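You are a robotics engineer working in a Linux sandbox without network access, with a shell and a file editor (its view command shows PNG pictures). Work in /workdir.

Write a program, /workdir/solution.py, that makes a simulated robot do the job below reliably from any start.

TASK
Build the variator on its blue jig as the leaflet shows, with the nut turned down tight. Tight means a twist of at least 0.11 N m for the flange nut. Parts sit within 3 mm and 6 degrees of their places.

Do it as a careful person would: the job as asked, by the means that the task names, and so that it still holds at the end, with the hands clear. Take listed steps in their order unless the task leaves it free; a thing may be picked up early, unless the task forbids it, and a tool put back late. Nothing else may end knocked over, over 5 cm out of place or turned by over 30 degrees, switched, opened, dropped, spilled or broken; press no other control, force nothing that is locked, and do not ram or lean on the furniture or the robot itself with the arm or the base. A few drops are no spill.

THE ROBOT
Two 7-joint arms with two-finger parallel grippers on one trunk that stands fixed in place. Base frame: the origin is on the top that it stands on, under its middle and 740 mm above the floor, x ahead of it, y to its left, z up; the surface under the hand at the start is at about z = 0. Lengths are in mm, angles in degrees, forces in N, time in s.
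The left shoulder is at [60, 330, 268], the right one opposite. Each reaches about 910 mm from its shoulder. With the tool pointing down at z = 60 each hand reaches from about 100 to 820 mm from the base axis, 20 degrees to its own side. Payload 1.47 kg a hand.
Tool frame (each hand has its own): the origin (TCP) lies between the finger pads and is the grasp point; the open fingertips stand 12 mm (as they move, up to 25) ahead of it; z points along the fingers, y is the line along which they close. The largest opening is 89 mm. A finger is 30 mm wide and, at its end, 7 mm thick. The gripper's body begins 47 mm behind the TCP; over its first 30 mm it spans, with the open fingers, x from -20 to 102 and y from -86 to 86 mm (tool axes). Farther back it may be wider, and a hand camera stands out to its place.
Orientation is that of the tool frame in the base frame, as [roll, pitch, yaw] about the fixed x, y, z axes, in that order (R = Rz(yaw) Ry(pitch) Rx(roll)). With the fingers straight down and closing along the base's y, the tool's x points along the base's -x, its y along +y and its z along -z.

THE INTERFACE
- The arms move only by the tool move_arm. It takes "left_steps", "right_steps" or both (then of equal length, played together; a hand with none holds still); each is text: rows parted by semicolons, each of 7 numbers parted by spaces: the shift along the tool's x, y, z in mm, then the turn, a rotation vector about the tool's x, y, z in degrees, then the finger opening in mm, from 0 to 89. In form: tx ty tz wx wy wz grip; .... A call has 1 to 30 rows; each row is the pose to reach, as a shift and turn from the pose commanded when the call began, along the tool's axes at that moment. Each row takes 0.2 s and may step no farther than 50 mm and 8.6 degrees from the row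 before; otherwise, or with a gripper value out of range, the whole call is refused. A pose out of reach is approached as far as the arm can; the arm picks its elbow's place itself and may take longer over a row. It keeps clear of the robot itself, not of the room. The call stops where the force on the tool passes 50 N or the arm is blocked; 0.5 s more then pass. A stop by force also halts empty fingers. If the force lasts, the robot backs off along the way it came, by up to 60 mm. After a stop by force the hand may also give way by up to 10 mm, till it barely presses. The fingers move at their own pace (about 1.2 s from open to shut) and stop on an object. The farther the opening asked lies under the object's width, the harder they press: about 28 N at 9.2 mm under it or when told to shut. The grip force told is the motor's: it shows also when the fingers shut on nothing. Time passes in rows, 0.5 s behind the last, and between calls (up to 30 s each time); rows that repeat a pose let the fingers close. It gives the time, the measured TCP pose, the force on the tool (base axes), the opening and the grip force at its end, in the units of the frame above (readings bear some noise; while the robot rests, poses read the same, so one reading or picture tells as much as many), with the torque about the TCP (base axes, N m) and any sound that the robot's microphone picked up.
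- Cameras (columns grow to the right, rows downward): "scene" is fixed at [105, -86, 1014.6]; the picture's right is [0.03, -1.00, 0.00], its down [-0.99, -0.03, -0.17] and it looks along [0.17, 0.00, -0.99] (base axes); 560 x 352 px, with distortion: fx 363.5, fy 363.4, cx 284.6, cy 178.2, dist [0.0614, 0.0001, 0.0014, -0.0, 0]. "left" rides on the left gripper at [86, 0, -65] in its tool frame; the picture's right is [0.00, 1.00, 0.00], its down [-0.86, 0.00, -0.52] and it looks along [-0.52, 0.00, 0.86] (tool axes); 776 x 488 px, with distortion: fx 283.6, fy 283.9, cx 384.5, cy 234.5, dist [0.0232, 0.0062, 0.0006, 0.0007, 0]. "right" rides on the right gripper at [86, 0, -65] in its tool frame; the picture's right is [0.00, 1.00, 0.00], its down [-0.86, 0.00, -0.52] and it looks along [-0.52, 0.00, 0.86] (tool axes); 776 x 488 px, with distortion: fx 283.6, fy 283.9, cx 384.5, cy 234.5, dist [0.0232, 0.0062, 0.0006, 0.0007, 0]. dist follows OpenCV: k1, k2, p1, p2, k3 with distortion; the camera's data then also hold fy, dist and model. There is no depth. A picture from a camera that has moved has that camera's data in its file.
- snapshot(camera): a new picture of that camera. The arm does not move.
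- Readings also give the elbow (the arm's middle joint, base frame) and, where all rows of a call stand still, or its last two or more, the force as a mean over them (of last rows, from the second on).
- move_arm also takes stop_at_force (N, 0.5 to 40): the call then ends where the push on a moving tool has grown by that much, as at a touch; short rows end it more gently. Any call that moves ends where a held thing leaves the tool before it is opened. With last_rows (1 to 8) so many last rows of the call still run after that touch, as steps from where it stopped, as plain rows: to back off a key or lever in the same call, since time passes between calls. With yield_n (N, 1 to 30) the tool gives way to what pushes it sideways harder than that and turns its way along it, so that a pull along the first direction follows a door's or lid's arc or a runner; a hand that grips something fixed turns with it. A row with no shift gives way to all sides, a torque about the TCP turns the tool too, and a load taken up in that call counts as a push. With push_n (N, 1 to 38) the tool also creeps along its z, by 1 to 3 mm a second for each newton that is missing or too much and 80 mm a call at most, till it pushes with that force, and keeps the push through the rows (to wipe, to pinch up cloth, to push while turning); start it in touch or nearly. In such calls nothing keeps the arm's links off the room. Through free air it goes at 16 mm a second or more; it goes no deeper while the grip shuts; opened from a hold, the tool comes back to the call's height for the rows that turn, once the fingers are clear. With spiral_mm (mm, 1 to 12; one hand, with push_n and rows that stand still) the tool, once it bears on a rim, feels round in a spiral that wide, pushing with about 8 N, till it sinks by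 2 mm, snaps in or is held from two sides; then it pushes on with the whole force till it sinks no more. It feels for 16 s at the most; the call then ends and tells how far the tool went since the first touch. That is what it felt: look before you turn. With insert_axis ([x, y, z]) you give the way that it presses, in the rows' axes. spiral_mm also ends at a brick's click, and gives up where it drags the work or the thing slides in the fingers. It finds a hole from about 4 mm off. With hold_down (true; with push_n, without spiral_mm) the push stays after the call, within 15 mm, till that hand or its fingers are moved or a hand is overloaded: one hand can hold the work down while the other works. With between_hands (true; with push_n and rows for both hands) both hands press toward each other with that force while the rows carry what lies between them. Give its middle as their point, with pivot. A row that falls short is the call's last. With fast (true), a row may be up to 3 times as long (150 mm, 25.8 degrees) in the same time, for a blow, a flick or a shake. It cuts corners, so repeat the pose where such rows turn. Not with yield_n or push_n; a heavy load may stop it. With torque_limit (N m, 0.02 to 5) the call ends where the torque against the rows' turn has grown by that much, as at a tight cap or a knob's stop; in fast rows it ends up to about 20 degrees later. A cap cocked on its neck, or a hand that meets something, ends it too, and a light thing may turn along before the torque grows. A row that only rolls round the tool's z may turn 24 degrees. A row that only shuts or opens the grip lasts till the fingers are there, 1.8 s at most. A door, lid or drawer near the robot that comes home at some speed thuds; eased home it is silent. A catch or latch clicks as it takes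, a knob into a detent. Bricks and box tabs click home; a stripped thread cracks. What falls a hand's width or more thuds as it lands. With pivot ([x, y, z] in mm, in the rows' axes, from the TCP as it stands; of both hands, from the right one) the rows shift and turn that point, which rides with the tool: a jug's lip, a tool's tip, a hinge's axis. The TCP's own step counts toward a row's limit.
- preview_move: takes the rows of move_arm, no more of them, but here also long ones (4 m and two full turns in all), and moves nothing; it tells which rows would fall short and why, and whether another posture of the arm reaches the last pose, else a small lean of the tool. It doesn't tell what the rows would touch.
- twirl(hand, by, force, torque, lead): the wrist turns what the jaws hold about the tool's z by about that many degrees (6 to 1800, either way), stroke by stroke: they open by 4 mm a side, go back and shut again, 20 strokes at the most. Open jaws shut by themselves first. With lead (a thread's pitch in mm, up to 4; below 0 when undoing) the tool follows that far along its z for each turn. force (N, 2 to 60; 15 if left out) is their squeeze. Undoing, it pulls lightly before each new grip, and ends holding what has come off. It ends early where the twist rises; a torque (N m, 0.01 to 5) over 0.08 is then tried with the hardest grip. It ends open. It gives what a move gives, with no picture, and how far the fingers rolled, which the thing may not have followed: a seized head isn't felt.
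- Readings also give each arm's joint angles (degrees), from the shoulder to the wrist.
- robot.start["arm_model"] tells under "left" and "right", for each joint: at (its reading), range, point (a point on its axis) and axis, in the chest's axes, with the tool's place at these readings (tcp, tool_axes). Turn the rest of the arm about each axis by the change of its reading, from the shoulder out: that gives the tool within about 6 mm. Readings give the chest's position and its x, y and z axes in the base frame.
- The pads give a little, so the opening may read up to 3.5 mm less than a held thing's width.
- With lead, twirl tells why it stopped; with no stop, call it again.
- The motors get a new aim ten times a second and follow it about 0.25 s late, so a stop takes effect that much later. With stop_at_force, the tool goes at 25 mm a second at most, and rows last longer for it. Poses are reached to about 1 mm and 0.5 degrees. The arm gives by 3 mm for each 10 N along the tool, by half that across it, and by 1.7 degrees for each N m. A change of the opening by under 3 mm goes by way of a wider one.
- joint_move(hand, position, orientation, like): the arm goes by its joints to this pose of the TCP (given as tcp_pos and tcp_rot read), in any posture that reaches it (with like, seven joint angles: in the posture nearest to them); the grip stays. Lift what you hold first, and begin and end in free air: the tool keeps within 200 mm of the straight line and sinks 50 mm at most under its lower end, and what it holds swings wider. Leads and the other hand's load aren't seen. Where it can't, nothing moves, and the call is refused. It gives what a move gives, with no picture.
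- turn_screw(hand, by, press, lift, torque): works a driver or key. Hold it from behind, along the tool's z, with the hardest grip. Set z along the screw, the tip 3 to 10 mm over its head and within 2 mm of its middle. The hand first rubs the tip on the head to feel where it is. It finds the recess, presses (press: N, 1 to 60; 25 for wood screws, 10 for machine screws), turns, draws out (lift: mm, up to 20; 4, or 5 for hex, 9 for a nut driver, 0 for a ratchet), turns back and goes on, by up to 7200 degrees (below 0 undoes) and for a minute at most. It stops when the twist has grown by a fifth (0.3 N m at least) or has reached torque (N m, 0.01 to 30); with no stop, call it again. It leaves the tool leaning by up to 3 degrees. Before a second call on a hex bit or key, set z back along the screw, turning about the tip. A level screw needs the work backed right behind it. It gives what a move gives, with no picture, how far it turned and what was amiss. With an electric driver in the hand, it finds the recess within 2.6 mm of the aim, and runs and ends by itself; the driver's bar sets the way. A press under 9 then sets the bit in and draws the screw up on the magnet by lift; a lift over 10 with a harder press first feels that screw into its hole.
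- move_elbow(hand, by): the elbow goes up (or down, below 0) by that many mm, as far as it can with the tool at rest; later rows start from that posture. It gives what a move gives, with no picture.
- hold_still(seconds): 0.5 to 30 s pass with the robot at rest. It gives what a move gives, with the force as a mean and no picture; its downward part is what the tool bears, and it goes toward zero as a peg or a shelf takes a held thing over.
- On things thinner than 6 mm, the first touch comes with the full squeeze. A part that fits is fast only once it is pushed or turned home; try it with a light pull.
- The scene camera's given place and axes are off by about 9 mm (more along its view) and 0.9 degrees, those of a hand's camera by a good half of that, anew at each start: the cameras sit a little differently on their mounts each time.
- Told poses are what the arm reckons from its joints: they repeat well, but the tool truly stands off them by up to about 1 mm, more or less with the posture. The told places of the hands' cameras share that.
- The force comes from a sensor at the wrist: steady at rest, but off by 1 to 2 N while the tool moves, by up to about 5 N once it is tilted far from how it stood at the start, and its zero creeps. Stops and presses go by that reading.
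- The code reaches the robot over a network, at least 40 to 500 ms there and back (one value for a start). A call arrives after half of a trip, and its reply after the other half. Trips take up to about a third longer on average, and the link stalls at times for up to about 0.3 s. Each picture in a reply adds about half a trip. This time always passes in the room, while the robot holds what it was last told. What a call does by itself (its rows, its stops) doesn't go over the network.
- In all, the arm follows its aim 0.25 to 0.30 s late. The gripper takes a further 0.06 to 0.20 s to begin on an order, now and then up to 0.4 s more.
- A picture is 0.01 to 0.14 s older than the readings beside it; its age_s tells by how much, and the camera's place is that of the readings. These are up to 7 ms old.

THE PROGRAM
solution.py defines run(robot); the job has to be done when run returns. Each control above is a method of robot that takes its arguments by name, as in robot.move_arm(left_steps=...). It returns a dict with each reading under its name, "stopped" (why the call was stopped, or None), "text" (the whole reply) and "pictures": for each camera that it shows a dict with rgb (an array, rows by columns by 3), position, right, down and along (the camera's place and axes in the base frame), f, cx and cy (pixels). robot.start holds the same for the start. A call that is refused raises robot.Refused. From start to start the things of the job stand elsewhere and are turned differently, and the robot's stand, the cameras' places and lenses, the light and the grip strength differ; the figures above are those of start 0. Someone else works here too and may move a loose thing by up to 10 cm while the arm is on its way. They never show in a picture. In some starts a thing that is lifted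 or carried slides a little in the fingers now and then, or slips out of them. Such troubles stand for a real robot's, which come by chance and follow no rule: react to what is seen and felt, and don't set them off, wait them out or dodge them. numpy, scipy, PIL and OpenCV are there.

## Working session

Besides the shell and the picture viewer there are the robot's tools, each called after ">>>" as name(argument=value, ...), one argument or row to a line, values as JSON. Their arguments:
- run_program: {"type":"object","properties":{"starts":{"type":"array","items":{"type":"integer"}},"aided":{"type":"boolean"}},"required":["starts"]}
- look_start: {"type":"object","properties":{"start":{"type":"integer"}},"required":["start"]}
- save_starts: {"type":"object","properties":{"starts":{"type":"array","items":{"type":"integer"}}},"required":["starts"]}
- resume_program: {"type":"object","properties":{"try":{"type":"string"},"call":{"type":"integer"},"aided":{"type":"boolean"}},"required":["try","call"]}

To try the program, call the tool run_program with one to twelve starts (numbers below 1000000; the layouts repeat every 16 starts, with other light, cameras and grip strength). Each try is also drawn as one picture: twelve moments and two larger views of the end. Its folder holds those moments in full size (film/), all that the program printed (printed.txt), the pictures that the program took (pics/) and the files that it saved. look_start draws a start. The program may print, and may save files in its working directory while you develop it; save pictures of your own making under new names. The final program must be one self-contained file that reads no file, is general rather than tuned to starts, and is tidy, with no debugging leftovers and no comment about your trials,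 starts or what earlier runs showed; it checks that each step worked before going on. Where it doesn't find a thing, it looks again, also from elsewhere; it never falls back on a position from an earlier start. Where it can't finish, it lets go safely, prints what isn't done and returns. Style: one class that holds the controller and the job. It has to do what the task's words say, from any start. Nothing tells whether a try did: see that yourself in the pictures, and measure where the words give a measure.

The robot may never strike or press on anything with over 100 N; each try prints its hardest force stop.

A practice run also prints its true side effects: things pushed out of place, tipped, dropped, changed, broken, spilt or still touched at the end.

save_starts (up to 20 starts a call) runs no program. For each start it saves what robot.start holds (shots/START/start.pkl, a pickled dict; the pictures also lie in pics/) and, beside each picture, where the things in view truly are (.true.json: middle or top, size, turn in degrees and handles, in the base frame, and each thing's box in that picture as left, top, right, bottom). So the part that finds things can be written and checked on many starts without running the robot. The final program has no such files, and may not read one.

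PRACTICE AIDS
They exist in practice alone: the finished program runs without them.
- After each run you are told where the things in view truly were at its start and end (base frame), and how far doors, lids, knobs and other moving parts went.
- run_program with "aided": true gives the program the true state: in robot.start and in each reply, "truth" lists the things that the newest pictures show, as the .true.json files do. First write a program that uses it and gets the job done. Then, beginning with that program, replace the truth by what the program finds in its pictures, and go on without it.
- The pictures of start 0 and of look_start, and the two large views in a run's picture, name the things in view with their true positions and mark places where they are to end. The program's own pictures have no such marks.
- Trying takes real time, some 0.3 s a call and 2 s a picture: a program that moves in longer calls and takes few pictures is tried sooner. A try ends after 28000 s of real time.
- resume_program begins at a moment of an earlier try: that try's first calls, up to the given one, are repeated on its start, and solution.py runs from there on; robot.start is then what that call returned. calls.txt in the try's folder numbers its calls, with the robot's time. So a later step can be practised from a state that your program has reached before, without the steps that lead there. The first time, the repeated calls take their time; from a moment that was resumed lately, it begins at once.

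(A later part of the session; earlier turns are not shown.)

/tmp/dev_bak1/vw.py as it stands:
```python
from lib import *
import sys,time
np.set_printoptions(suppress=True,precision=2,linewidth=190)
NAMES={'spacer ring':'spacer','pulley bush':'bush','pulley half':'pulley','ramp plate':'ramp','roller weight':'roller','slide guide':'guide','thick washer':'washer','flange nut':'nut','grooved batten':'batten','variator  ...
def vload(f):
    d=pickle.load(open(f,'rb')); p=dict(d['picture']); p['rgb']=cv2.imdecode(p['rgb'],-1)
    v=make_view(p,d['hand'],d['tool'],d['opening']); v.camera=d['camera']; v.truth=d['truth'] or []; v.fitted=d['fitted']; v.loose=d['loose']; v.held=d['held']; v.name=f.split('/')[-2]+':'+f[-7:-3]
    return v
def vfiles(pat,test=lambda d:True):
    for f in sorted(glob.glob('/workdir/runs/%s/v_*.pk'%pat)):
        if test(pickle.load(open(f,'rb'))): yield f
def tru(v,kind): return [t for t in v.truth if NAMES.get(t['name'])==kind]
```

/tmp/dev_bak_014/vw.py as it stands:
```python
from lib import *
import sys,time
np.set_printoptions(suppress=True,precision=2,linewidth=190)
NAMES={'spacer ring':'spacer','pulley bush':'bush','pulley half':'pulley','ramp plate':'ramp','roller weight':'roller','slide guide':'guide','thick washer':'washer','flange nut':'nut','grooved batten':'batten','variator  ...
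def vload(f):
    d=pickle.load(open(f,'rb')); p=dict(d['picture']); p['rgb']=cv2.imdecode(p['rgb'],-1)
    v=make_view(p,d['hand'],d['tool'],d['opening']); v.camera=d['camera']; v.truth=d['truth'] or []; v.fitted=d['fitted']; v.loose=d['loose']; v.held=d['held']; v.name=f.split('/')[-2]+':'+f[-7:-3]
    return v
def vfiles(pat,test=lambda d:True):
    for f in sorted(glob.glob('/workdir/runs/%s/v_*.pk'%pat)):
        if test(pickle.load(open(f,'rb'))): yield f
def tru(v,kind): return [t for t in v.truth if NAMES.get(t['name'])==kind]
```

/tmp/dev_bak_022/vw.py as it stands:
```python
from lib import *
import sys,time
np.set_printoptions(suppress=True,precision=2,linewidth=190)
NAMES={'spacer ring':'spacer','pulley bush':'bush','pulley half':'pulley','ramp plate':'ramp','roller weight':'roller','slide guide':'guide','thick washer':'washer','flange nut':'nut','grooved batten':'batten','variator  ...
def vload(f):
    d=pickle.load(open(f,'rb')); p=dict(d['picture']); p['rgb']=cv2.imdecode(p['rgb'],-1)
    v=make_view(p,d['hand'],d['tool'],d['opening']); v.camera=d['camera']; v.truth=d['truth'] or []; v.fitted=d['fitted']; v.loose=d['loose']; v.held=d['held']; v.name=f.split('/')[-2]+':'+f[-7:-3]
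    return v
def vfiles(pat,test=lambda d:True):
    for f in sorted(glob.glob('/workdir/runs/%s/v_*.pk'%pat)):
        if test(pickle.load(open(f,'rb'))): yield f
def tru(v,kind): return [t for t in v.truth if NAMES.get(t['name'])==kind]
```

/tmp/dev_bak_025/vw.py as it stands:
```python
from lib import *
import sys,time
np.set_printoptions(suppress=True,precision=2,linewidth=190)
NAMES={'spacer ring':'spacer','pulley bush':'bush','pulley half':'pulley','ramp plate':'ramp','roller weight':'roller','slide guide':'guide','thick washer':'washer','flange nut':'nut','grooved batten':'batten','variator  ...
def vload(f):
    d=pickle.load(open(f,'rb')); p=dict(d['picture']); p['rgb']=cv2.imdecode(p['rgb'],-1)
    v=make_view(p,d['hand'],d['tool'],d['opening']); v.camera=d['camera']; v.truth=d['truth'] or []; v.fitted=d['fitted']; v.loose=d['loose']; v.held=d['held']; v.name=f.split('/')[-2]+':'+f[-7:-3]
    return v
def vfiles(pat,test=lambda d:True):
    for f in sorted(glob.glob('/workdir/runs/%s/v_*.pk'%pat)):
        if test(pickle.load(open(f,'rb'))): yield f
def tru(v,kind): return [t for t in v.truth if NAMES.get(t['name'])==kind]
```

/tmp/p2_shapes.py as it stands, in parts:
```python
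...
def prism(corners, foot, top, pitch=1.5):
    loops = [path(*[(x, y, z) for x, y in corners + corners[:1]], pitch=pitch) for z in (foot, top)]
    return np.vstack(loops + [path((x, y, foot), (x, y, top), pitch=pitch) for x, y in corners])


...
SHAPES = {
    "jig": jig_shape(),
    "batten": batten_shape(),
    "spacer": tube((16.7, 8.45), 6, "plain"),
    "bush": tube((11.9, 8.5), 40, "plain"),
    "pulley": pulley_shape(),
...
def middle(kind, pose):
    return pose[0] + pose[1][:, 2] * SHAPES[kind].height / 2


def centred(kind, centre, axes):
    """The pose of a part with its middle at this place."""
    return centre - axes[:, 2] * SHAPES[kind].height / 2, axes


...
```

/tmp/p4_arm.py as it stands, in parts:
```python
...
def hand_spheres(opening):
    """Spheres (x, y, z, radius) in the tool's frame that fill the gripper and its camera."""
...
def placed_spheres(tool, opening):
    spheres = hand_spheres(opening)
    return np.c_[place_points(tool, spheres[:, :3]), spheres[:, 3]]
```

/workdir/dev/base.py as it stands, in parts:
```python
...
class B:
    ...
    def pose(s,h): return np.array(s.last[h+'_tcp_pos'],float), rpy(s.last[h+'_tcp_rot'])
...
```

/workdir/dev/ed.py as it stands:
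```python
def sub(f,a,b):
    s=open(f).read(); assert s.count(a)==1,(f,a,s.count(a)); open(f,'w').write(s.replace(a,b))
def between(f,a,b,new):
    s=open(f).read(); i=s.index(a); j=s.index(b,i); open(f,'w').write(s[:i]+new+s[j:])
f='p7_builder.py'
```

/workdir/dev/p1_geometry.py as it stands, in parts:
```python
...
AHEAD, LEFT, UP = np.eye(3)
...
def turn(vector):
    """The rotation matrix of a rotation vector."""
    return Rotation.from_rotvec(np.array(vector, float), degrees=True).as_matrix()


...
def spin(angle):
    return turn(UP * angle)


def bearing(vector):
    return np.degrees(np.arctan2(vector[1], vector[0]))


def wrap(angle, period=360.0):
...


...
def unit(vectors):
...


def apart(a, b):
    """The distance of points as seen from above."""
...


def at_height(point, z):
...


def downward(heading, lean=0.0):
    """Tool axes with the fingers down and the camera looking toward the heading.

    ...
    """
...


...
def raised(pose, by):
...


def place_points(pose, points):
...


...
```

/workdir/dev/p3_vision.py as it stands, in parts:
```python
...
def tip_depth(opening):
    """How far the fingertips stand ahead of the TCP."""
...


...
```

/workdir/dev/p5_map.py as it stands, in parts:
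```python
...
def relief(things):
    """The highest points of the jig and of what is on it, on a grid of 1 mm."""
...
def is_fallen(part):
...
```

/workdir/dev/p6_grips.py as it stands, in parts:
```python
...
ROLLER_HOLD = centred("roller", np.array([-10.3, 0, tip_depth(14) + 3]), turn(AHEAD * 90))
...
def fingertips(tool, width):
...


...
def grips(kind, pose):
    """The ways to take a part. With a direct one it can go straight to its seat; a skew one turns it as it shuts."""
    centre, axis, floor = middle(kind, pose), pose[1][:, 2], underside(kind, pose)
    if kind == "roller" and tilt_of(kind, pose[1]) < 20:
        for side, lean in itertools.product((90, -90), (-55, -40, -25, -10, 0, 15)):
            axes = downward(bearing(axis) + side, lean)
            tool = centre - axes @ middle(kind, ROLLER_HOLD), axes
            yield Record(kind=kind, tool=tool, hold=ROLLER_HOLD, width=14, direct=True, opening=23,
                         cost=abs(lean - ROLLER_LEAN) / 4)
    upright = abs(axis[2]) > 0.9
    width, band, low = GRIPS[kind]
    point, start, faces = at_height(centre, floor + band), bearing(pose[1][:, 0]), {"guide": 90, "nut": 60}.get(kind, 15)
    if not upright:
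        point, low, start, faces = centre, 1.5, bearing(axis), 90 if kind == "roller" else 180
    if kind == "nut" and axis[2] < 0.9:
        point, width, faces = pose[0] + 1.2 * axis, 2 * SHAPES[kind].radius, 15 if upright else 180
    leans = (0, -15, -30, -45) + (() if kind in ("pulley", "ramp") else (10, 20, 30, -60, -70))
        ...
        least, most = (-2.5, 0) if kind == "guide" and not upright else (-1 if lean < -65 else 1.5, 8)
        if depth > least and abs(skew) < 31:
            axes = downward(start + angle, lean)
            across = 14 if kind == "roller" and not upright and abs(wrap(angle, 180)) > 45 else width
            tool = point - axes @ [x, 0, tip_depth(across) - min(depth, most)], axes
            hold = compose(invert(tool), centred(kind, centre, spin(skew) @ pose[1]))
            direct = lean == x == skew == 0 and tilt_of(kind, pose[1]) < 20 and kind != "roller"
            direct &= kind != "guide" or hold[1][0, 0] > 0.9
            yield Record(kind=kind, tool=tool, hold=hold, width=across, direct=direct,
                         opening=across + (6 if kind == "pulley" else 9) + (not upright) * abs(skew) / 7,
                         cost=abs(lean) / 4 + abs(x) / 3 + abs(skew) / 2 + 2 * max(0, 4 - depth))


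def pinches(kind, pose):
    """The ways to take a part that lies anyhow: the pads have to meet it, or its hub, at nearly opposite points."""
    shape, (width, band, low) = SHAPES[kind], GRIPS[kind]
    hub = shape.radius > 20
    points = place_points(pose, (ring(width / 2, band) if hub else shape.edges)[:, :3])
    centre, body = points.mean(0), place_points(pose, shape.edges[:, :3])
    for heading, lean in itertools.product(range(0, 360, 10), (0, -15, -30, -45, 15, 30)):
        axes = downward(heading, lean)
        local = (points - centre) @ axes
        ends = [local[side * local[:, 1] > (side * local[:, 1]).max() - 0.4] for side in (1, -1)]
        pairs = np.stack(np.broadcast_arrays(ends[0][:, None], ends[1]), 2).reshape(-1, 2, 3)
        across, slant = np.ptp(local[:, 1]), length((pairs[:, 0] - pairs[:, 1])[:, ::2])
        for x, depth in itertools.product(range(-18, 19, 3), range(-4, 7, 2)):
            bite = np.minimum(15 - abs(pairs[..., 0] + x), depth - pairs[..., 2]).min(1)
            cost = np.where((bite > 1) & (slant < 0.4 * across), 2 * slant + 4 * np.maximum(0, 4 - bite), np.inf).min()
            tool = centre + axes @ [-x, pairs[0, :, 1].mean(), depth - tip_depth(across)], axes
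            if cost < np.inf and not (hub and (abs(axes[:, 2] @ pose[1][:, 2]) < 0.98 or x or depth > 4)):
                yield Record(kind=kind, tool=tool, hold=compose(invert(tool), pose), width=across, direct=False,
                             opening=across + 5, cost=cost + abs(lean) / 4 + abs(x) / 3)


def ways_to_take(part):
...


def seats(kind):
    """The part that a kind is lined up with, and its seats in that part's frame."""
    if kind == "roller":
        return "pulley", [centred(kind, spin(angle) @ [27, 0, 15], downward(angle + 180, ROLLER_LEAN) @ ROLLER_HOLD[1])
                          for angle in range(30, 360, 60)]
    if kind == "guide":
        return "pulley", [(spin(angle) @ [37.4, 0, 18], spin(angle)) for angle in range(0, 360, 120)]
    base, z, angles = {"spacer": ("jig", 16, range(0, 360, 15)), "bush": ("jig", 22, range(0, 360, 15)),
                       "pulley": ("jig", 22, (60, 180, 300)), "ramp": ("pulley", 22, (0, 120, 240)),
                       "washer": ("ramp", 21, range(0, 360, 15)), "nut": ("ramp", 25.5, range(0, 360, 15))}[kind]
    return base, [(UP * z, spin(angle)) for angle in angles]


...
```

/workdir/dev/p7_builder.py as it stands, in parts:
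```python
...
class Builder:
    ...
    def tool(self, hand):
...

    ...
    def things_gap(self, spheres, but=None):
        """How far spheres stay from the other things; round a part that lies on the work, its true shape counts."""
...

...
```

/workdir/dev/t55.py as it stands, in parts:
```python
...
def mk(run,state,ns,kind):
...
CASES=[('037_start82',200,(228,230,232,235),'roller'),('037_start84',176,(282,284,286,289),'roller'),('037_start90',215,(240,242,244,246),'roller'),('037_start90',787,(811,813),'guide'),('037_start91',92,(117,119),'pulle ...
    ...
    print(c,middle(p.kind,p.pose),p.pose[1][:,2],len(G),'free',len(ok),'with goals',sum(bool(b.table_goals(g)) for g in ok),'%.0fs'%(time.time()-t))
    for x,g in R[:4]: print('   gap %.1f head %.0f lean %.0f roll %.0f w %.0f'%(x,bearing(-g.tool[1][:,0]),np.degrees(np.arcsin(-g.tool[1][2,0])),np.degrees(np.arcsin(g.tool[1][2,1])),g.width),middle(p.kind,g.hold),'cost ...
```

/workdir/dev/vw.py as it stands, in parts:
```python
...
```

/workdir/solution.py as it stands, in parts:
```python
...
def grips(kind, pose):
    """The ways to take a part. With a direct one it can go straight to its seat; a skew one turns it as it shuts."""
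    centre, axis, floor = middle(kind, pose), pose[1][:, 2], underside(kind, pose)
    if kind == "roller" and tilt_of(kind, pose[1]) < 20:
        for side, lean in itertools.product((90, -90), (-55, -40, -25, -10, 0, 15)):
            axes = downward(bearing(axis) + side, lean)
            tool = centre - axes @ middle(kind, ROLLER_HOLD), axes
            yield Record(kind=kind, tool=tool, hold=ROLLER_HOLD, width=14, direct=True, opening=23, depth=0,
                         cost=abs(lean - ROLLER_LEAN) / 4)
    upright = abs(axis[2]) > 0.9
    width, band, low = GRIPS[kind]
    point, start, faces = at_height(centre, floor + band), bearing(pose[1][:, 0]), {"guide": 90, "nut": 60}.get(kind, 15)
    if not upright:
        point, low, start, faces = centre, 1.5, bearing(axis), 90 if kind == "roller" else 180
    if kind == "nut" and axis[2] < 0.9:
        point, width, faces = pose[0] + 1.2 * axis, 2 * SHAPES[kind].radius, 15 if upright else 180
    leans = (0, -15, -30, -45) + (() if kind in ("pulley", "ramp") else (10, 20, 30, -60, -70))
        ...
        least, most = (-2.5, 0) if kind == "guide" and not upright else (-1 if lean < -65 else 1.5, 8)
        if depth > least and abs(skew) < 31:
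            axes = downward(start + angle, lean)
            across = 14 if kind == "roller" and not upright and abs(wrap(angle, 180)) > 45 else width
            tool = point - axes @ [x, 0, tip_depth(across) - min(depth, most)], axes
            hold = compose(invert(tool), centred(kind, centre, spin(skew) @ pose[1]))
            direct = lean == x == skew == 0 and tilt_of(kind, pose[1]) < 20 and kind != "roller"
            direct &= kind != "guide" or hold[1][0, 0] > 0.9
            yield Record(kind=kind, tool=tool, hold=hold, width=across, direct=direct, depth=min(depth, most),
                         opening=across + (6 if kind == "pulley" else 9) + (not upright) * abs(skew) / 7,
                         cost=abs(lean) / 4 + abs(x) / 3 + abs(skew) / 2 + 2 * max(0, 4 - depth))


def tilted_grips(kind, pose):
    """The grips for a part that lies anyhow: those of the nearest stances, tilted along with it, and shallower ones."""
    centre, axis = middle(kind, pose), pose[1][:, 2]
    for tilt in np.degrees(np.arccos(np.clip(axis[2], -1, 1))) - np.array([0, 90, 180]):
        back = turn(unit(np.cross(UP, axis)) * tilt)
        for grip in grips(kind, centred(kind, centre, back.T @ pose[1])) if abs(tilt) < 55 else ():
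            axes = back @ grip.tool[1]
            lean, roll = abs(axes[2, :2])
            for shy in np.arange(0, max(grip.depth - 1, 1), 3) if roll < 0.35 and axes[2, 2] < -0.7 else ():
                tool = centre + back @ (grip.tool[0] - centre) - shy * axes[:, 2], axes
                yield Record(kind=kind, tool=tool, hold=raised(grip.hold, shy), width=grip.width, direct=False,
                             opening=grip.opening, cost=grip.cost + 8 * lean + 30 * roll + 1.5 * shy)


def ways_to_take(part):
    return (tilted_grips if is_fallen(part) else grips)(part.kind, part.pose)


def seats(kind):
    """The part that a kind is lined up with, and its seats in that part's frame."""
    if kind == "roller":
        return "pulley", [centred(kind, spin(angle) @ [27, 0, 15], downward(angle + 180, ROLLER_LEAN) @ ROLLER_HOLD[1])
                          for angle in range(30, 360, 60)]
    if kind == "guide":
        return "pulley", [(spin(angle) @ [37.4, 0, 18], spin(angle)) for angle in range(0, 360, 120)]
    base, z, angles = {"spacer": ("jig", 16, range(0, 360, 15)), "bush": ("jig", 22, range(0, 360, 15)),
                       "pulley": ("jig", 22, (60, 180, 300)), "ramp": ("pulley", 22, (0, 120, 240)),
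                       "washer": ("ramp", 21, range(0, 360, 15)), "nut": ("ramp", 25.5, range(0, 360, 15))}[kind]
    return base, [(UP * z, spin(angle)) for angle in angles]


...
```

```bash
cd /workdir/dev; cat > t56.py <<'EOF'
from t55 import *
import matplotlib; matplotlib.use('Agg')
EOF
python t56.py 2>&1 | tail -1; cat > t56.py <<'EOF'
from t55 import *
ims=[]
for c in CASES[:3]:
    b,p=mk(*c); G=list(ways_to_take(p)); R=[]; jig=b.fitted[0].pose[0]
    for g in G:
        S=placed_spheres(g.tool,g.opening); d,i=p.ground.query(S[:,:3]); k=np.argmin(d-S[:,3]); R.append((d[k]-S[k,3]-.5,k,i[k],g))
    R.sort(key=lambda r:-r[0]); print(c[0],'r %.1f'%apart(middle(p.kind,p.pose),jig))
    for x,k,i,g in R[:12:2]:
        q=p.ground.data[i]; print('  gap %.1f head %.0f lean %.0f'%(x,bearing(-g.tool[1][:,0]),np.degrees(np.arcsin(-g.tool[1][2,0]))),'sphere',hand_spheres(g.opening)[k],'hit r %.0f z %.0f'%(apart(q,jig),q[2]),'tips',fingertips(g.tool,g.opening)[:,2])
    T=relief(b.fitted)[15:-15,15:-15]; im=cv2.applyColorMap(np.uint8(np.clip((T[...,2]-25)*7,0,255)),cv2.COLORMAP_JET); im=cv2.resize(im,None,fx=4,fy=4,interpolation=0)
    def put(P,col):
        for q in P: cv2.circle(im,(int((q[1]-T[0,0,1]+.5)*4),int((q[0]-T[0,0,0]+.5)*4)),1,col,-1)
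    put(place_points(p.pose,SHAPES['roller'].edges[:,:3]),(255,255,255)); g=R[0][3]
    for sd in (1,-1): put(place_points(g.tool,prism([(-15,sd*g.opening/2),(15,sd*g.opening/2),(15,sd*(g.opening/2+7)),(-15,sd*(g.opening/2+7))],tip_depth(g.opening),tip_depth(g.opening)-.1,1)[:,:3]),(0,0,0))
    ims.append(im)
cv2.imwrite('a.png',np.hstack(ims))
EOF
python t56.py
```

```text
ModuleNotFoundError: No module named 'matplotlib'
037_start82 r 30.1
  gap -2.2 head 40 lean -15 sphere [-12.    17.39  14.23   3.5 ] hit r 36 z 54 tips [42.65 50.42]
  gap -2.3 head 40 lean -0 sphere [-12.    17.39  14.23   3.5 ] hit r 36 z 52 tips [41.43 41.43]
  gap -2.4 head -130 lean -30 sphere [ 12.   -17.38  21.74   3.5 ] hit r 45 z 54 tips [38.68 53.68]
  gap -2.4 head -120 lean -15 sphere [ 12.   -17.33  21.74   3.5 ] hit r 45 z 47 tips [37.23 45.  ]
  gap -2.4 head -130 lean -30 sphere [-4.   17.38 21.74  3.5 ] hit r 45 z 45 tips [36.94 51.94]
  gap -2.4 head 60 lean 30 sphere [ 12.   -17.33  21.74   3.5 ] hit r 45 z 45 tips [54.94 39.94]
037_start84 r 28.8
  gap -2.3 head 40 lean -30 sphere [-12.    17.38   6.24   3.5 ] hit r 36 z 55 tips [36.34 51.34]
  gap -2.3 head -120 lean -30 sphere [-4.   17.39 21.74  3.5 ] hit r 46 z 46 tips [38.3 53.3]
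  gap -2.3 head 70 lean -0 sphere [  4.   -17.31  14.24   3.5 ] hit r 47 z 50 tips [39.56 39.56]
  gap -2.5 head 70 lean -0 sphere [ 4.   17.31 21.74  3.5 ] hit r 34 z 40 tips [37.56 37.56]
  gap -2.5 head -110 lean -0 sphere [ -4.   -17.31  21.74   3.5 ] hit r 34 z 40 tips [35.56 35.56]
  gap -2.6 head 60 lean 30 sphere [  4.   -17.39  21.74   3.5 ] hit r 46 z 46 tips [51.57 36.57]
037_start90 r 32.1
  gap -1.5 head 100 lean -0 sphere [-12.    16.74  14.3    3.5 ] hit r 46 z 48 tips [37.42 37.42]
  gap -1.5 head -80 lean -0 sphere [ 12.   -16.74  14.3    3.5 ] hit r 46 z 48 tips [37.42 37.42]
  gap -1.9 head -80 lean -45 sphere [-12.    16.74  -1.7    3.5 ] hit r 44 z 50 tips [30.76 51.98]
  gap -2.4 head -80 lean -45 sphere [12.   16.74 21.8   3.5 ] hit r 12 z 54 tips [32.89 54.1 ]
  gap -2.5 head 100 lean 30 sphere [-12.    16.74  21.8    3.5 ] hit r 46 z 46 tips [44.16 29.16]
  gap -2.5 head 30 lean -0 sphere [-12.    17.34  21.74   3.5 ] hit r 19 z 43 tips [39.45 39.45]
```

View /workdir/dev/a.png

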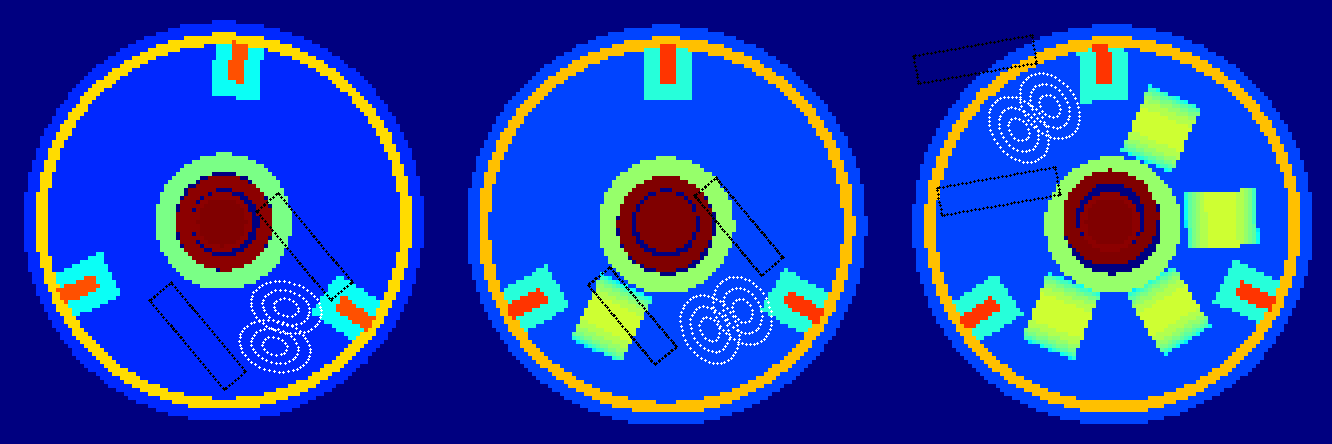

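```bash
cd /workdir/dev; python - <<'EOF'
from ed import *
G='p6_grips.py'
sub(G,'''hold=ROLLER_HOLD, width=14, direct=True, opening=23,
''','''hold=ROLLER_HOLD, width=14, direct=True, opening=23, depth=0,
''')
sub(G,'''hold=hold, width=across, direct=direct,
''','''hold=hold, width=across, direct=direct, depth=min(depth, most),
''')
between(G,'def pinches','def seats','''def tilted_grips(kind, pose):
    """The grips for a part that lies anyhow: those of the nearest stances, tilted along with it, and shallower ones."""
    centre, axis = middle(kind, pose), pose[1][:, 2]
    for tilt in np.degrees(np.arccos(np.clip(axis[2], -1, 1))) - np.array([0, 90, 180]):
        back = turn(unit(np.cross(UP, axis)) * tilt)
        for grip in grips(kind, centred(kind, centre, back.T @ pose[1])) if abs(tilt) < 55 else ():
            axes = back @ grip.tool[1]
            lean, roll = abs(axes[2, :2])
            for shy in np.arange(0, max(grip.depth - 1, 1), 2) if roll < 0.35 and axes[2, 2] < -0.7 else ():
                tool = centre + back @ (grip.tool[0] - centre) - shy * axes[:, 2], axes
                yield Record(kind=kind, tool=tool, hold=raised(grip.hold, shy), width=grip.width, direct=False,
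                             opening=grip.opening - 3 * (kind == "roller"),
                             cost=grip.cost + 8 * lean + 30 * roll + 1.5 * shy)


def ways_to_take(part):
    return (tilted_grips if is_fallen(part) else grips)(part.kind, part.pose)


def strokes(part):
    """The ways to push a part by its top with a corner of the shut fingers: (way, first pose, last pose)."""
    points = place_points(part.pose, SHAPES[part.kind].edges[:, :3])
    for angle, heading, depth in itertools.product(range(0, 360, 20), range(0, 360, 30), (3, 5, 7)):
        way, axes, crown = spin(angle)[:, 0], downward(heading, -35), points[points[:, 2] > part.top - depth]
        corner = at_height(crown.mean(0), part.top - depth) - axes @ [-15, 0, tip_depth(0)]
        reach = ((crown.mean(0) - crown) @ way).max() + 2 + 7 * abs(way @ axes[:, 1])
        yield way, (corner - way * reach, axes), (corner + way * (10 - reach), axes)


''')
EOF
cat > t57.py <<'EOF'
from t55 import *
for c in CASES[:3]:
    b,p=mk(*c); R=[]; jig=b.fitted[0].pose[0]; own=KDTree(place_points(p.pose,SHAPES['roller'].edges[:,:3])); out=unit(at_height(middle(p.kind,p.pose)-jig,0))
    for way,a,e in strokes(p):
        S=placed_spheres(a,0); g=min(b.things_gap(S,p),b.things_gap(placed_spheres(e,0),p)); o=(own.query(S[:,:3])[0]-S[:,3]).min(); S=placed_spheres(e,0); o2=(own.query(S[:,:3])[0]-S[:,3]).min()
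        if g>0.3 and o>0 and o2<-1: R.append((round(wrap(bearing(way)-bearing(out))),round(wrap(bearing(-a[1][:,0])-bearing(out))),round(p.top-fingertips(a,0)[:,2].min()),round(g,1)))
    print(c[0],'top %.1f'%p.top,'upper end toward',wrap(bearing(p.pose[1][:,2]*np.sign(p.pose[1][2,2]))-bearing(out)).round(),len(R),R)
EOF
python t57.py
```

```text
037_start82 top 54.6 upper end toward 134.0 176 [(-29, 91, 3, np.float64(0.7)), (-29, 121, 3, np.float64(1.6)), (-29, -89, 3, np.float64(0.7)), (-29, -59, 3, np.float64(1.6)), (-29, -59, 5, np.float64(1.1)), (31, 61, 3, np.float64(0.5)), (31, -119, 3, np.float64(0.4)), (51, 61, 5, np.float64(1.5)), (51, 91, 3, np.float64(1.7)), (51, 121, 3, np.float64(1.1)), (51, -119, 5, np.float64(1.3)), (51, -89, 3, np.float64(2.3)), (51, -89, 5, np.float64(0.9)), (71, 61, 3, np.float64(5.9)), (71, 61, 5, np.float64(3.8)), (71, 91, 3, np.float64(4.6)), (71, 91, 5, np.float64(2.5)), (71, 91, 7, np.float64(0.5)), (71, 121, 3, np.float64(4.3)), (71, 121, 5, np.float64(2.1)), (71, 151, 3, np.float64(3.3)), (71, 151, 5, np.float64(1.4)), (71, -179, 3, np.float64(2.7)), (71, -179, 5, np.float64(0.8)), (71, -119, 3, np.float64(5.3)), (71, -89, 3, np.float64(6.2)), (71, -89, 5, np.float64(4.2)), (71, -59, 3, np.float64(1.8)), (91, -29, 3, np.float64(1.9)), (91, 61, 3, np.float64(7.2)), (91, 61, 5, np.float64(6.0)), (91, 121, 3, np.float64(5.3)), (91, 121, 5, np.float64(3.5)), (91, 121, 7, np.float64(1.7)), (91, 151, 3, np.float64(5.0)), (91, 151, 5, np.float64(3.6)), (91, 151, 7, np.float64(2.3)), (91, -179, 3, np.float64(4.0)), (91, -179, 5, np.float64(2.5)), (91, -179, 7, np.float64(1.1)), (91, -149, 5, np.float64(3.9)), (91, -149, 7, np.float64(2.1)), (91, -119, 3, np.float64(5.0)), (91, -119, 5, np.float64(3.2)), (91, -59, 3, np.float64(5.0)),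 (91, -59, 5, np.float64(3.7)), (111, -29, 5, np.float64(0.9)), (111, 1, 5, np.float64(0.5)), (111, 31, 7, np.float64(0.8)), (111, 61, 3, np.float64(5.9)), (111, 61, 5, np.float64(4.7)), (111, 61, 7, np.float64(4.2)), (111, 91, 3, np.float64(6.3)), (111, 91, 5, np.float64(4.8)), (111, 91, 7, np.float64(3.3)), (111, 121, 7, np.float64(1.7)), (111, 151, 3, np.float64(5.4)), (111, 151, 5, np.float64(3.9)), (111, 151, 7, np.float64(2.4)), (111, -179, 5, np.float64(3.4)), (111, -179, 7, np.float64(2.3)), (111, -149, 5, np.float64(4.1)), (111, -149, 7, np.float64(3.0)), (111, -119, 3, np.float64(4.9)), (111, -119, 5, np.float64(3.5)), (131, 31, 5, np.float64(1.8)), (131, 31, 7, np.float64(1.1)), (131, 61, 5, np.float64(2.5)), (131, 61, 7, np.float64(1.2)), (131, 91, 3, np.float64(4.9)), (131, 91, 5, np.float64(3.3)), (131, 91, 7, np.float64(2.2)), (131, 121, 7, np.float64(0.8)), (131, 151, 7, np.float64(0.7)), (131, -179, 3, np.float64(3.6)), (131, -179, 5, np.float64(2.9)), (131, -179, 7, np.float64(2.2)), (131, -149, 7, np.float64(1.3)), (131, -119, 5, np.float64(2.4)), (131, -119, 7, np.float64(1.1)), (131, -89, 3, np.float64(5.1)), (131, -89, 5, np.float64(3.5)), (151, 31, 5, np.float64(1.7)), (151, 31, 7, np.float64(0.6)), (151, 91, 3, np.float64(3.5)), (151, 91, 5, np.float64(1.5)), (151, 121, 5, np.float64(2.8)), (151, 121, 7, np.float64(1.5)), (151, -179, 3, np.float64(2.4)), (151, -179, 5, np.float64(1.5)), (151, -179, 7, np.float64(1.1)), (151, -149, 5, np.float64(1.8)), (151, -89, 3, np.float64(3.5)), (151, -89, 5, np.float64(1.6)), (151, -59, 5, np.float64(3.3)), (171, 31, 5, np.float64(1.5)), (171, 61, 5, np.float64(1.2)), (171, 91, 3, np.float64(3.2)), (171, 91, 5, np.float64(1.2)), (171, 121, 3, np.float64(3.2)), (171, 121, 5, np.float64(1.2)), (171, 151, 5, np.float64(2.9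)), (171, 151, 7, np.float64(1.6)), (171, -179, 3, np.float64(2.0)), (171, -149, 5, np.float64(1.6)), (171, -119, 5, np.float64(1.2)), (171, -89, 5, np.float64(1.2)), (171, -59, 3, np.float64(3.3)), (171, -59, 5, np.float64(1.2)), (-169, -29, 3, np.float64(3.3)), (-169, -29, 5, np.float64(1.4)), (-169, 31, 5, np.float64(1.2)), (-169, 61, 5, np.float64(1.2)), (-169, 91, 3, np.float64(3.2)), (-169, 91, 5, np.float64(1.2)), (-169, 121, 3, np.float64(3.2)), (-169, 121, 5, np.float64(1.2)), (-169, 151, 3, np.float64(3.2)), (-169, 151, 5, np.float64(1.2)), (-169, -179, 3, np.float64(3.5)), (-169, -179, 5, np.float64(2.4)), (-169, -179, 7, np.float64(1.8)), (-169, -149, 5, np.float64(2.0)), (-169, -89, 3, np.float64(3.2)), (-169, -89, 5, np.float64(1.2)), (-169, -59, 3, np.float64(3.2)), (-169, -59, 5, np.float64(1.2)), (-149, -29, 3, np.float64(3.2)), (-149, -29, 5, np.float64(0.9)), (-149, 1, 3, np.float64(2.5)), (-149, 1, 5, np.float64(1.8)), (-149, 31, 5, np.float64(0.8)), (-149, 61, 5, np.float64(1.2)), (-149, 91, 5, np.float64(1.2)), (-149, 121, 3, np.float64(3.2)), (-149, 121, 5, np.float64(1.4)), (-149, 151, 3, np.float64(3.2)), (-149, 151, 5, np.float64(1.2)), (-149, -179, 5, np.float64(1.5)), (-149, -149, 5, np.float64(2.0)), (-149, -119, 5, np.float64(1.2)), (-149, -59, 3, np.float64(3.2)), (-149, -59, 5, np.float64(1.2)), (-109, 91, 3, np.float64(1.8)), (-109, -89, 3, np.float64(1.1)), (-89, 31, 3, np.float64(0.4)), (-89, 61, 3, np.float64(2.2)), (-89, 91, 5, np.float64(0.7)), (-89, -119, 3, np.float64(1.4)), (-69, -29, 3, np.float64(1.9)), (-69, -29, 5, np.float64(0.7)), (-69, 61, 3, np.float64(2.1)), (-69, 91, 3, np.float64(4.4)), (-69, 91, 5, np.float64(2.3)), (-69, 91, 7, np.float64(1.6)), (-69, 121, 5, np.float64(1.7)), (-69, 121, 7, np.float64(1.4)), (-69, 151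, 3, np.float64(1.5)), (-69, 151, 5, np.float64(0.6)), (-69, -179, 3, np.float64(2.1)), (-69, -179, 5, np.float64(0.8)), (-69, -149, 3, np.float64(2.2)), (-69, -149, 5, np.float64(0.8)), (-69, -119, 3, np.float64(2.8)), (-69, -119, 5, np.float64(0.8)), (-69, -89, 5, np.float64(1.2)), (-69, -89, 7, np.float64(0.5)), (-69, -59, 5, np.float64(1.3)), (-69, -59, 7, np.float64(1.3)), (-49, 91, 3, np.float64(4.3)), (-49, 91, 5, np.float64(2.1)), (-49, 121, 5, np.float64(1.9)), (-49, 151, 5, np.float64(0.7)), (-49, -89, 5, np.float64(1.1)), (-49, -59, 5, np.float64(3.0)), (-49, -59, 7, np.float64(0.9))]
037_start84 top 52.6 upper end toward -92.0 106 [(48, 58, 3, np.float64(1.0)), (48, -122, 3, np.float64(0.4)), (68, 58, 3, np.float64(3.2)), (68, 58, 5, np.float64(2.0)), (68, 58, 7, np.float64(1.8)), (68, 88, 3, np.float64(2.7)), (68, 88, 5, np.float64(0.7)), (68, 118, 3, np.float64(1.1)), (68, 118, 5, np.float64(0.3)), (68, 148, 5, np.float64(0.6)), (68, 178, 3, np.float64(1.0)), (68, -152, 3, np.float64(1.0)), (68, -122, 3, np.float64(1.9)), (68, -122, 5, np.float64(1.5)), (68, -122, 7, np.float64(0.7)), (68, -92, 3, np.float64(3.0)), (68, -92, 5, np.float64(2.2)), (68, -92, 7, np.float64(2.0)), (88, 58, 3, np.float64(3.9)), (88, 58, 5, np.float64(4.2)), (88, 58, 7, np.float64(3.0)), (88, 88, 7, np.float64(2.7)), (88, 118, 3, np.float64(3.1)), (88, 118, 5, np.float64(1.6)), (88, 148, 5, np.float64(2.0)), (88, 178, 3, np.float64(2.5)), (88, 178, 5, np.float64(1.4)), (88, 178, 7, np.float64(0.6)), (88, -152, 5, np.float64(2.0)), (88, -122, 3, np.float64(2.3)), (88, -122, 5, np.float64(1.1)), (88, -122, 7, np.float64(0.4)), (88, -62, 3, np.float64(2.7)), (88, -62, 5, np.float64(2.9)), (88, -62, 7, np.float64(1.2)), (108, -32, 3, np.float64(0.5)), (108, 28, 3, np.float64(1.2)), (108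, 28, 5, np.float64(1.0)), (108, 28, 7, np.float64(1.2)), (108, 58, 3, np.float64(4.8)), (108, 58, 5, np.float64(3.7)), (108, 58, 7, np.float64(1.4)), (108, 88, 3, np.float64(4.4)), (108, 88, 5, np.float64(3.3)), (108, 88, 7, np.float64(2.7)), (108, 118, 3, np.float64(2.7)), (108, 118, 5, np.float64(1.1)), (108, 148, 3, np.float64(3.6)), (108, 148, 5, np.float64(2.1)), (108, 148, 7, np.float64(0.5)), (108, 178, 3, np.float64(2.9)), (108, 178, 5, np.float64(2.3)), (108, 178, 7, np.float64(0.8)), (108, -152, 3, np.float64(4.0)), (108, -152, 5, np.float64(2.1)), (108, -122, 3, np.float64(3.1)), (108, -122, 5, np.float64(2.4)), (108, -122, 7, np.float64(1.4)), (108, -92, 3, np.float64(3.3)), (108, -92, 5, np.float64(2.6)), (108, -92, 7, np.float64(2.2)), (108, -62, 3, np.float64(3.3)), (108, -62, 5, np.float64(3.4)), (108, -62, 7, np.float64(2.9)), (128, -32, 3, np.float64(0.6)), (128, -2, 3, np.float64(1.4)), (128, 118, 3, np.float64(2.5)), (128, 118, 5, np.float64(1.3)), (128, 118, 7, np.float64(0.7)), (128, 148, 3, np.float64(3.6)), (128, 148, 5, np.float64(2.1)), (128, 148, 7, np.float64(0.5)), (128, 178, 3, np.float64(2.8)), (128, 178, 5, np.float64(1.0)), (128, -62, 3, np.float64(4.6)), (128, -62, 5, np.float64(3.2)), (128, -62, 7, np.float64(1.3)), (148, -2, 3, np.float64(1.9)), (148, 148, 3, np.float64(2.8)), (148, 148, 5, np.float64(1.8)), (148, 178, 3, np.float64(1.8)), (168, -2, 3, np.float64(0.5)), (168, 28, 3, np.float64(0.3)), (168, 178, 3, np.float64(2.6)), (168, 178, 5, np.float64(0.5)), (168, -122, 3, np.float64(0.4)), (-172, 28, 3, np.float64(1.1)), (-172, 178, 5, np.float64(0.8)), (-172, -152, 3, np.float64(1.1)), (-152, 58, 3, np.float64(1.4)), (-152, 178, 5, np.float64(1.1)), (-152, 178, 7, np.float64(0.3)), (-152, -152, 3, np.float64(2.0)), (-152, -122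, 3, np.float64(1.1)), (-132, 58, 5, np.float64(1.8)), (-132, 88, 3, np.float64(2.2)), (-132, 88, 5, np.float64(0.8)), (-132, -152, 3, np.float64(1.4)), (-132, -152, 5, np.float64(1.1)), (-112, 88, 7, np.float64(1.8)), (-112, 118, 3, np.float64(1.2)), (-92, 58, 5, np.float64(2.1)), (-92, 118, 5, np.float64(0.9)), (-72, -32, 3, np.float64(0.4)), (-72, 148, 3, np.float64(1.4)), (-52, 88, 3, np.float64(1.4))]
037_start90 top 52.5 upper end toward -89.0 103 [(144, -6, 3, np.float64(0.4)), (-156, -156, 3, np.float64(0.7)), (-156, -96, 3, np.float64(0.5)), (-156, 24, 3, np.float64(0.5)), (-156, 84, 3, np.float64(0.5)), (-136, -156, 3, np.float64(1.0)), (-136, -126, 3, np.float64(0.7)), (-136, 24, 3, np.float64(1.4)), (-136, 54, 3, np.float64(1.1)), (-116, -156, 3, np.float64(2.5)), (-116, -156, 5, np.float64(1.0)), (-116, -66, 3, np.float64(0.8)), (-116, 24, 3, np.float64(1.8)), (-116, 114, 3, np.float64(0.7)), (-96, 144, 3, np.float64(3.1)), (-96, 144, 5, np.float64(2.0)), (-96, 174, 7, np.float64(0.8)), (-96, -156, 3, np.float64(4.8)), (-96, -156, 5, np.float64(2.8)), (-96, -156, 7, np.float64(0.9)), (-96, -126, 5, np.float64(3.0)), (-96, -126, 7, np.float64(1.1)), (-96, -66, 5, np.float64(2.5)), (-96, -66, 7, np.float64(2.1)), (-96, -36, 3, np.float64(3.3)), (-96, -36, 5, np.float64(1.9)), (-96, -36, 7, np.float64(0.8)), (-96, 24, 3, np.float64(2.0)), (-96, 114, 5, np.float64(2.4)), (-76, 144, 3, np.float64(4.8)), (-76, 144, 5, np.float64(3.3)), (-76, 174, 5, np.float64(3.4)), (-76, 174, 7, np.float64(1.4)), (-76, -156, 7, np.float64(1.6)), (-76, -126, 3, np.float64(4.8)), (-76, -126, 5, np.float64(3.0)), (-76, -126, 7, np.float64(1.0)), (-76, -96, 7, np.float64(3.2)), (-76, -66, 7, np.float64(3.5)), (-76, -36, 3, np.float64(3.1)), (-76, -36, 5, np.float64(1.4)), (-76, 54,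 3, np.float64(2.9)), (-76, 54, 5, np.float64(1.1)), (-76, 84, 7, np.float64(1.1)), (-56, 144, 3, np.float64(2.9)), (-56, 174, 5, np.float64(0.8)), (-56, -126, 3, np.float64(2.7)), (-56, -126, 5, np.float64(0.9)), (-56, -96, 3, np.float64(3.1)), (-56, -96, 5, np.float64(1.4)), (-56, -66, 5, np.float64(2.9)), (-56, -66, 7, np.float64(2.5)), (-56, -36, 3, np.float64(3.2)), (-56, -36, 5, np.float64(1.7)), (-56, 84, 3, np.float64(4.1)), (-56, 84, 5, np.float64(2.5)), (-36, 144, 3, np.float64(1.6)), (-36, -66, 3, np.float64(1.2)), (-36, -36, 3, np.float64(0.7)), (-36, 84, 3, np.float64(0.7)), (-36, 114, 3, np.float64(1.6)), (44, -156, 3, np.float64(1.0)), (44, -126, 3, np.float64(1.9)), (44, -126, 5, np.float64(0.9)), (44, 54, 3, np.float64(2.3)), (44, 54, 5, np.float64(0.4)), (64, 174, 3, np.float64(0.9)), (64, -156, 3, np.float64(1.8)), (64, -126, 3, np.float64(4.2)), (64, -126, 5, np.float64(1.0)), (64, -96, 3, np.float64(4.3)), (64, -96, 5, np.float64(0.8)), (64, -66, 3, np.float64(2.3)), (64, -66, 5, np.float64(0.5)), (64, 24, 3, np.float64(1.3)), (64, 54, 3, np.float64(1.9)), (64, 84, 3, np.float64(1.0)), (64, 114, 3, np.float64(0.7)), (84, 144, 3, np.float64(1.3)), (84, -126, 3, np.float64(4.0)), (84, -126, 5, np.float64(0.8)), (84, -66, 3, np.float64(3.9)), (84, -66, 5, np.float64(0.7)), (84, -36, 3, np.float64(1.9)), (84, 24, 3, np.float64(1.4)), (84, 54, 3, np.float64(0.9)), (84, 84, 5, np.float64(2.0)), (84, 84, 7, np.float64(0.3)), (84, 114, 3, np.float64(0.9)), (104, 144, 5, np.float64(0.3)), (104, 174, 3, np.float64(2.1)), (104, -156, 3, np.float64(1.9)), (104, -126, 3, np.float64(1.8)), (104, -96, 5, np.float64(1.1)), (104, -66, 5, np.float64(2.3)), (104, -36, 5, np.float64(0.9)), (104, -6, 3, np.float64(1.7)), (104, 54, 3, np.float64(0.6)), (104, 84, 3, np.float64(2.2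)), (124, 174, 3, np.float64(0.8)), (124, -66, 3, np.float64(1.5)), (124, -6, 3, np.float64(1.3)), (124, 114, 3, np.float64(1.2))]
```

```bash
cd /workdir; ls; ls dev; wc -l dev/p*.py /tmp/solution_v1.py; df -h /workdir | tail -1; free -g
```

```text
dev
pics
runs
shots
solution.py
start0
a.png
b.png
ba.py
base.py
c.png
c1.py
cal003.pk
caldata0.pk
caldata1.pk
cen.py
census0.pk
census1.pk
census10.pk
census11.pk
census12.pk
census13.pk
census14.pk
census15.pk
census2.pk
census3.pk
census4.pk
census5.pk
census6.pk
census7.pk
census8.pk
census9.pk
crops.py
det0.pk
det1.pk
dev_crop.py
dev_tail.py
drops.py
dry.py
dry.sh
e1.py
e2.py
e3.py
e4.py
e5.py
ed.py
fake.py
final.sh
geo.py
jm.py
kin.py
lib.py
m1.py
m2.py
m3.py
m4.py
meas.py
mk.sh
mounts.pk
n1.py
o0.txt
o1.txt
ov.py
p1_geometry.py
p2_shapes.py
p3_vision.py
p4_arm.py
p5_map.py
p6_grips.py
p7_builder.py
pick.py
prof
rollers.py
scenes0.png
scenes1.png
solution_v1.py.txt
stats.py
t1.py
t10.py
t11.py
t12.py
t13.py
t14.py
t15.py
t16.py
t17.py
t18.py
t19.py
t2.py
t20.py
t21.py
t22.py
t23.py
t24.py
t25.py
t26.py
t27.py
t28.py
t29.py
t3.py
t30.py
t31.py
t32.py
t33.py
t34.py
t35.py
t36.py
t37.py
t38.py
t39.py
t4.py
t40.py
t41.py
t42.py
t43.py
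t44.py
t45.py
t46.py
t47.py
t48.py
t49.py
t5.py
t50.py
t51.py
t52.py
t53.py
t54.py
t55.py
t56.py
t57.py
t6.py
t7.py
t8.py
t9.py
tones.pk
vw.py
x1.py
x2.py
x3.py
x4.py
x5.py
x6.py
x7.py
x8.py
x8a.py
   101 dev/p1_geometry.py
   142 dev/p2_shapes.py
   205 dev/p3_vision.py
    76 dev/p4_arm.py
   307 dev/p5_map.py
   124 dev/p6_grips.py
   838 dev/p7_builder.py
     8 dev/pick.py
  1626 /tmp/solution_v1.py
  3427 total
/dev/vda        252G   14G   68G  17% /
               total        used        free      shared  buff/cache   available
Mem:               3           0           3           0           0           3
Swap:              0           0           0
```

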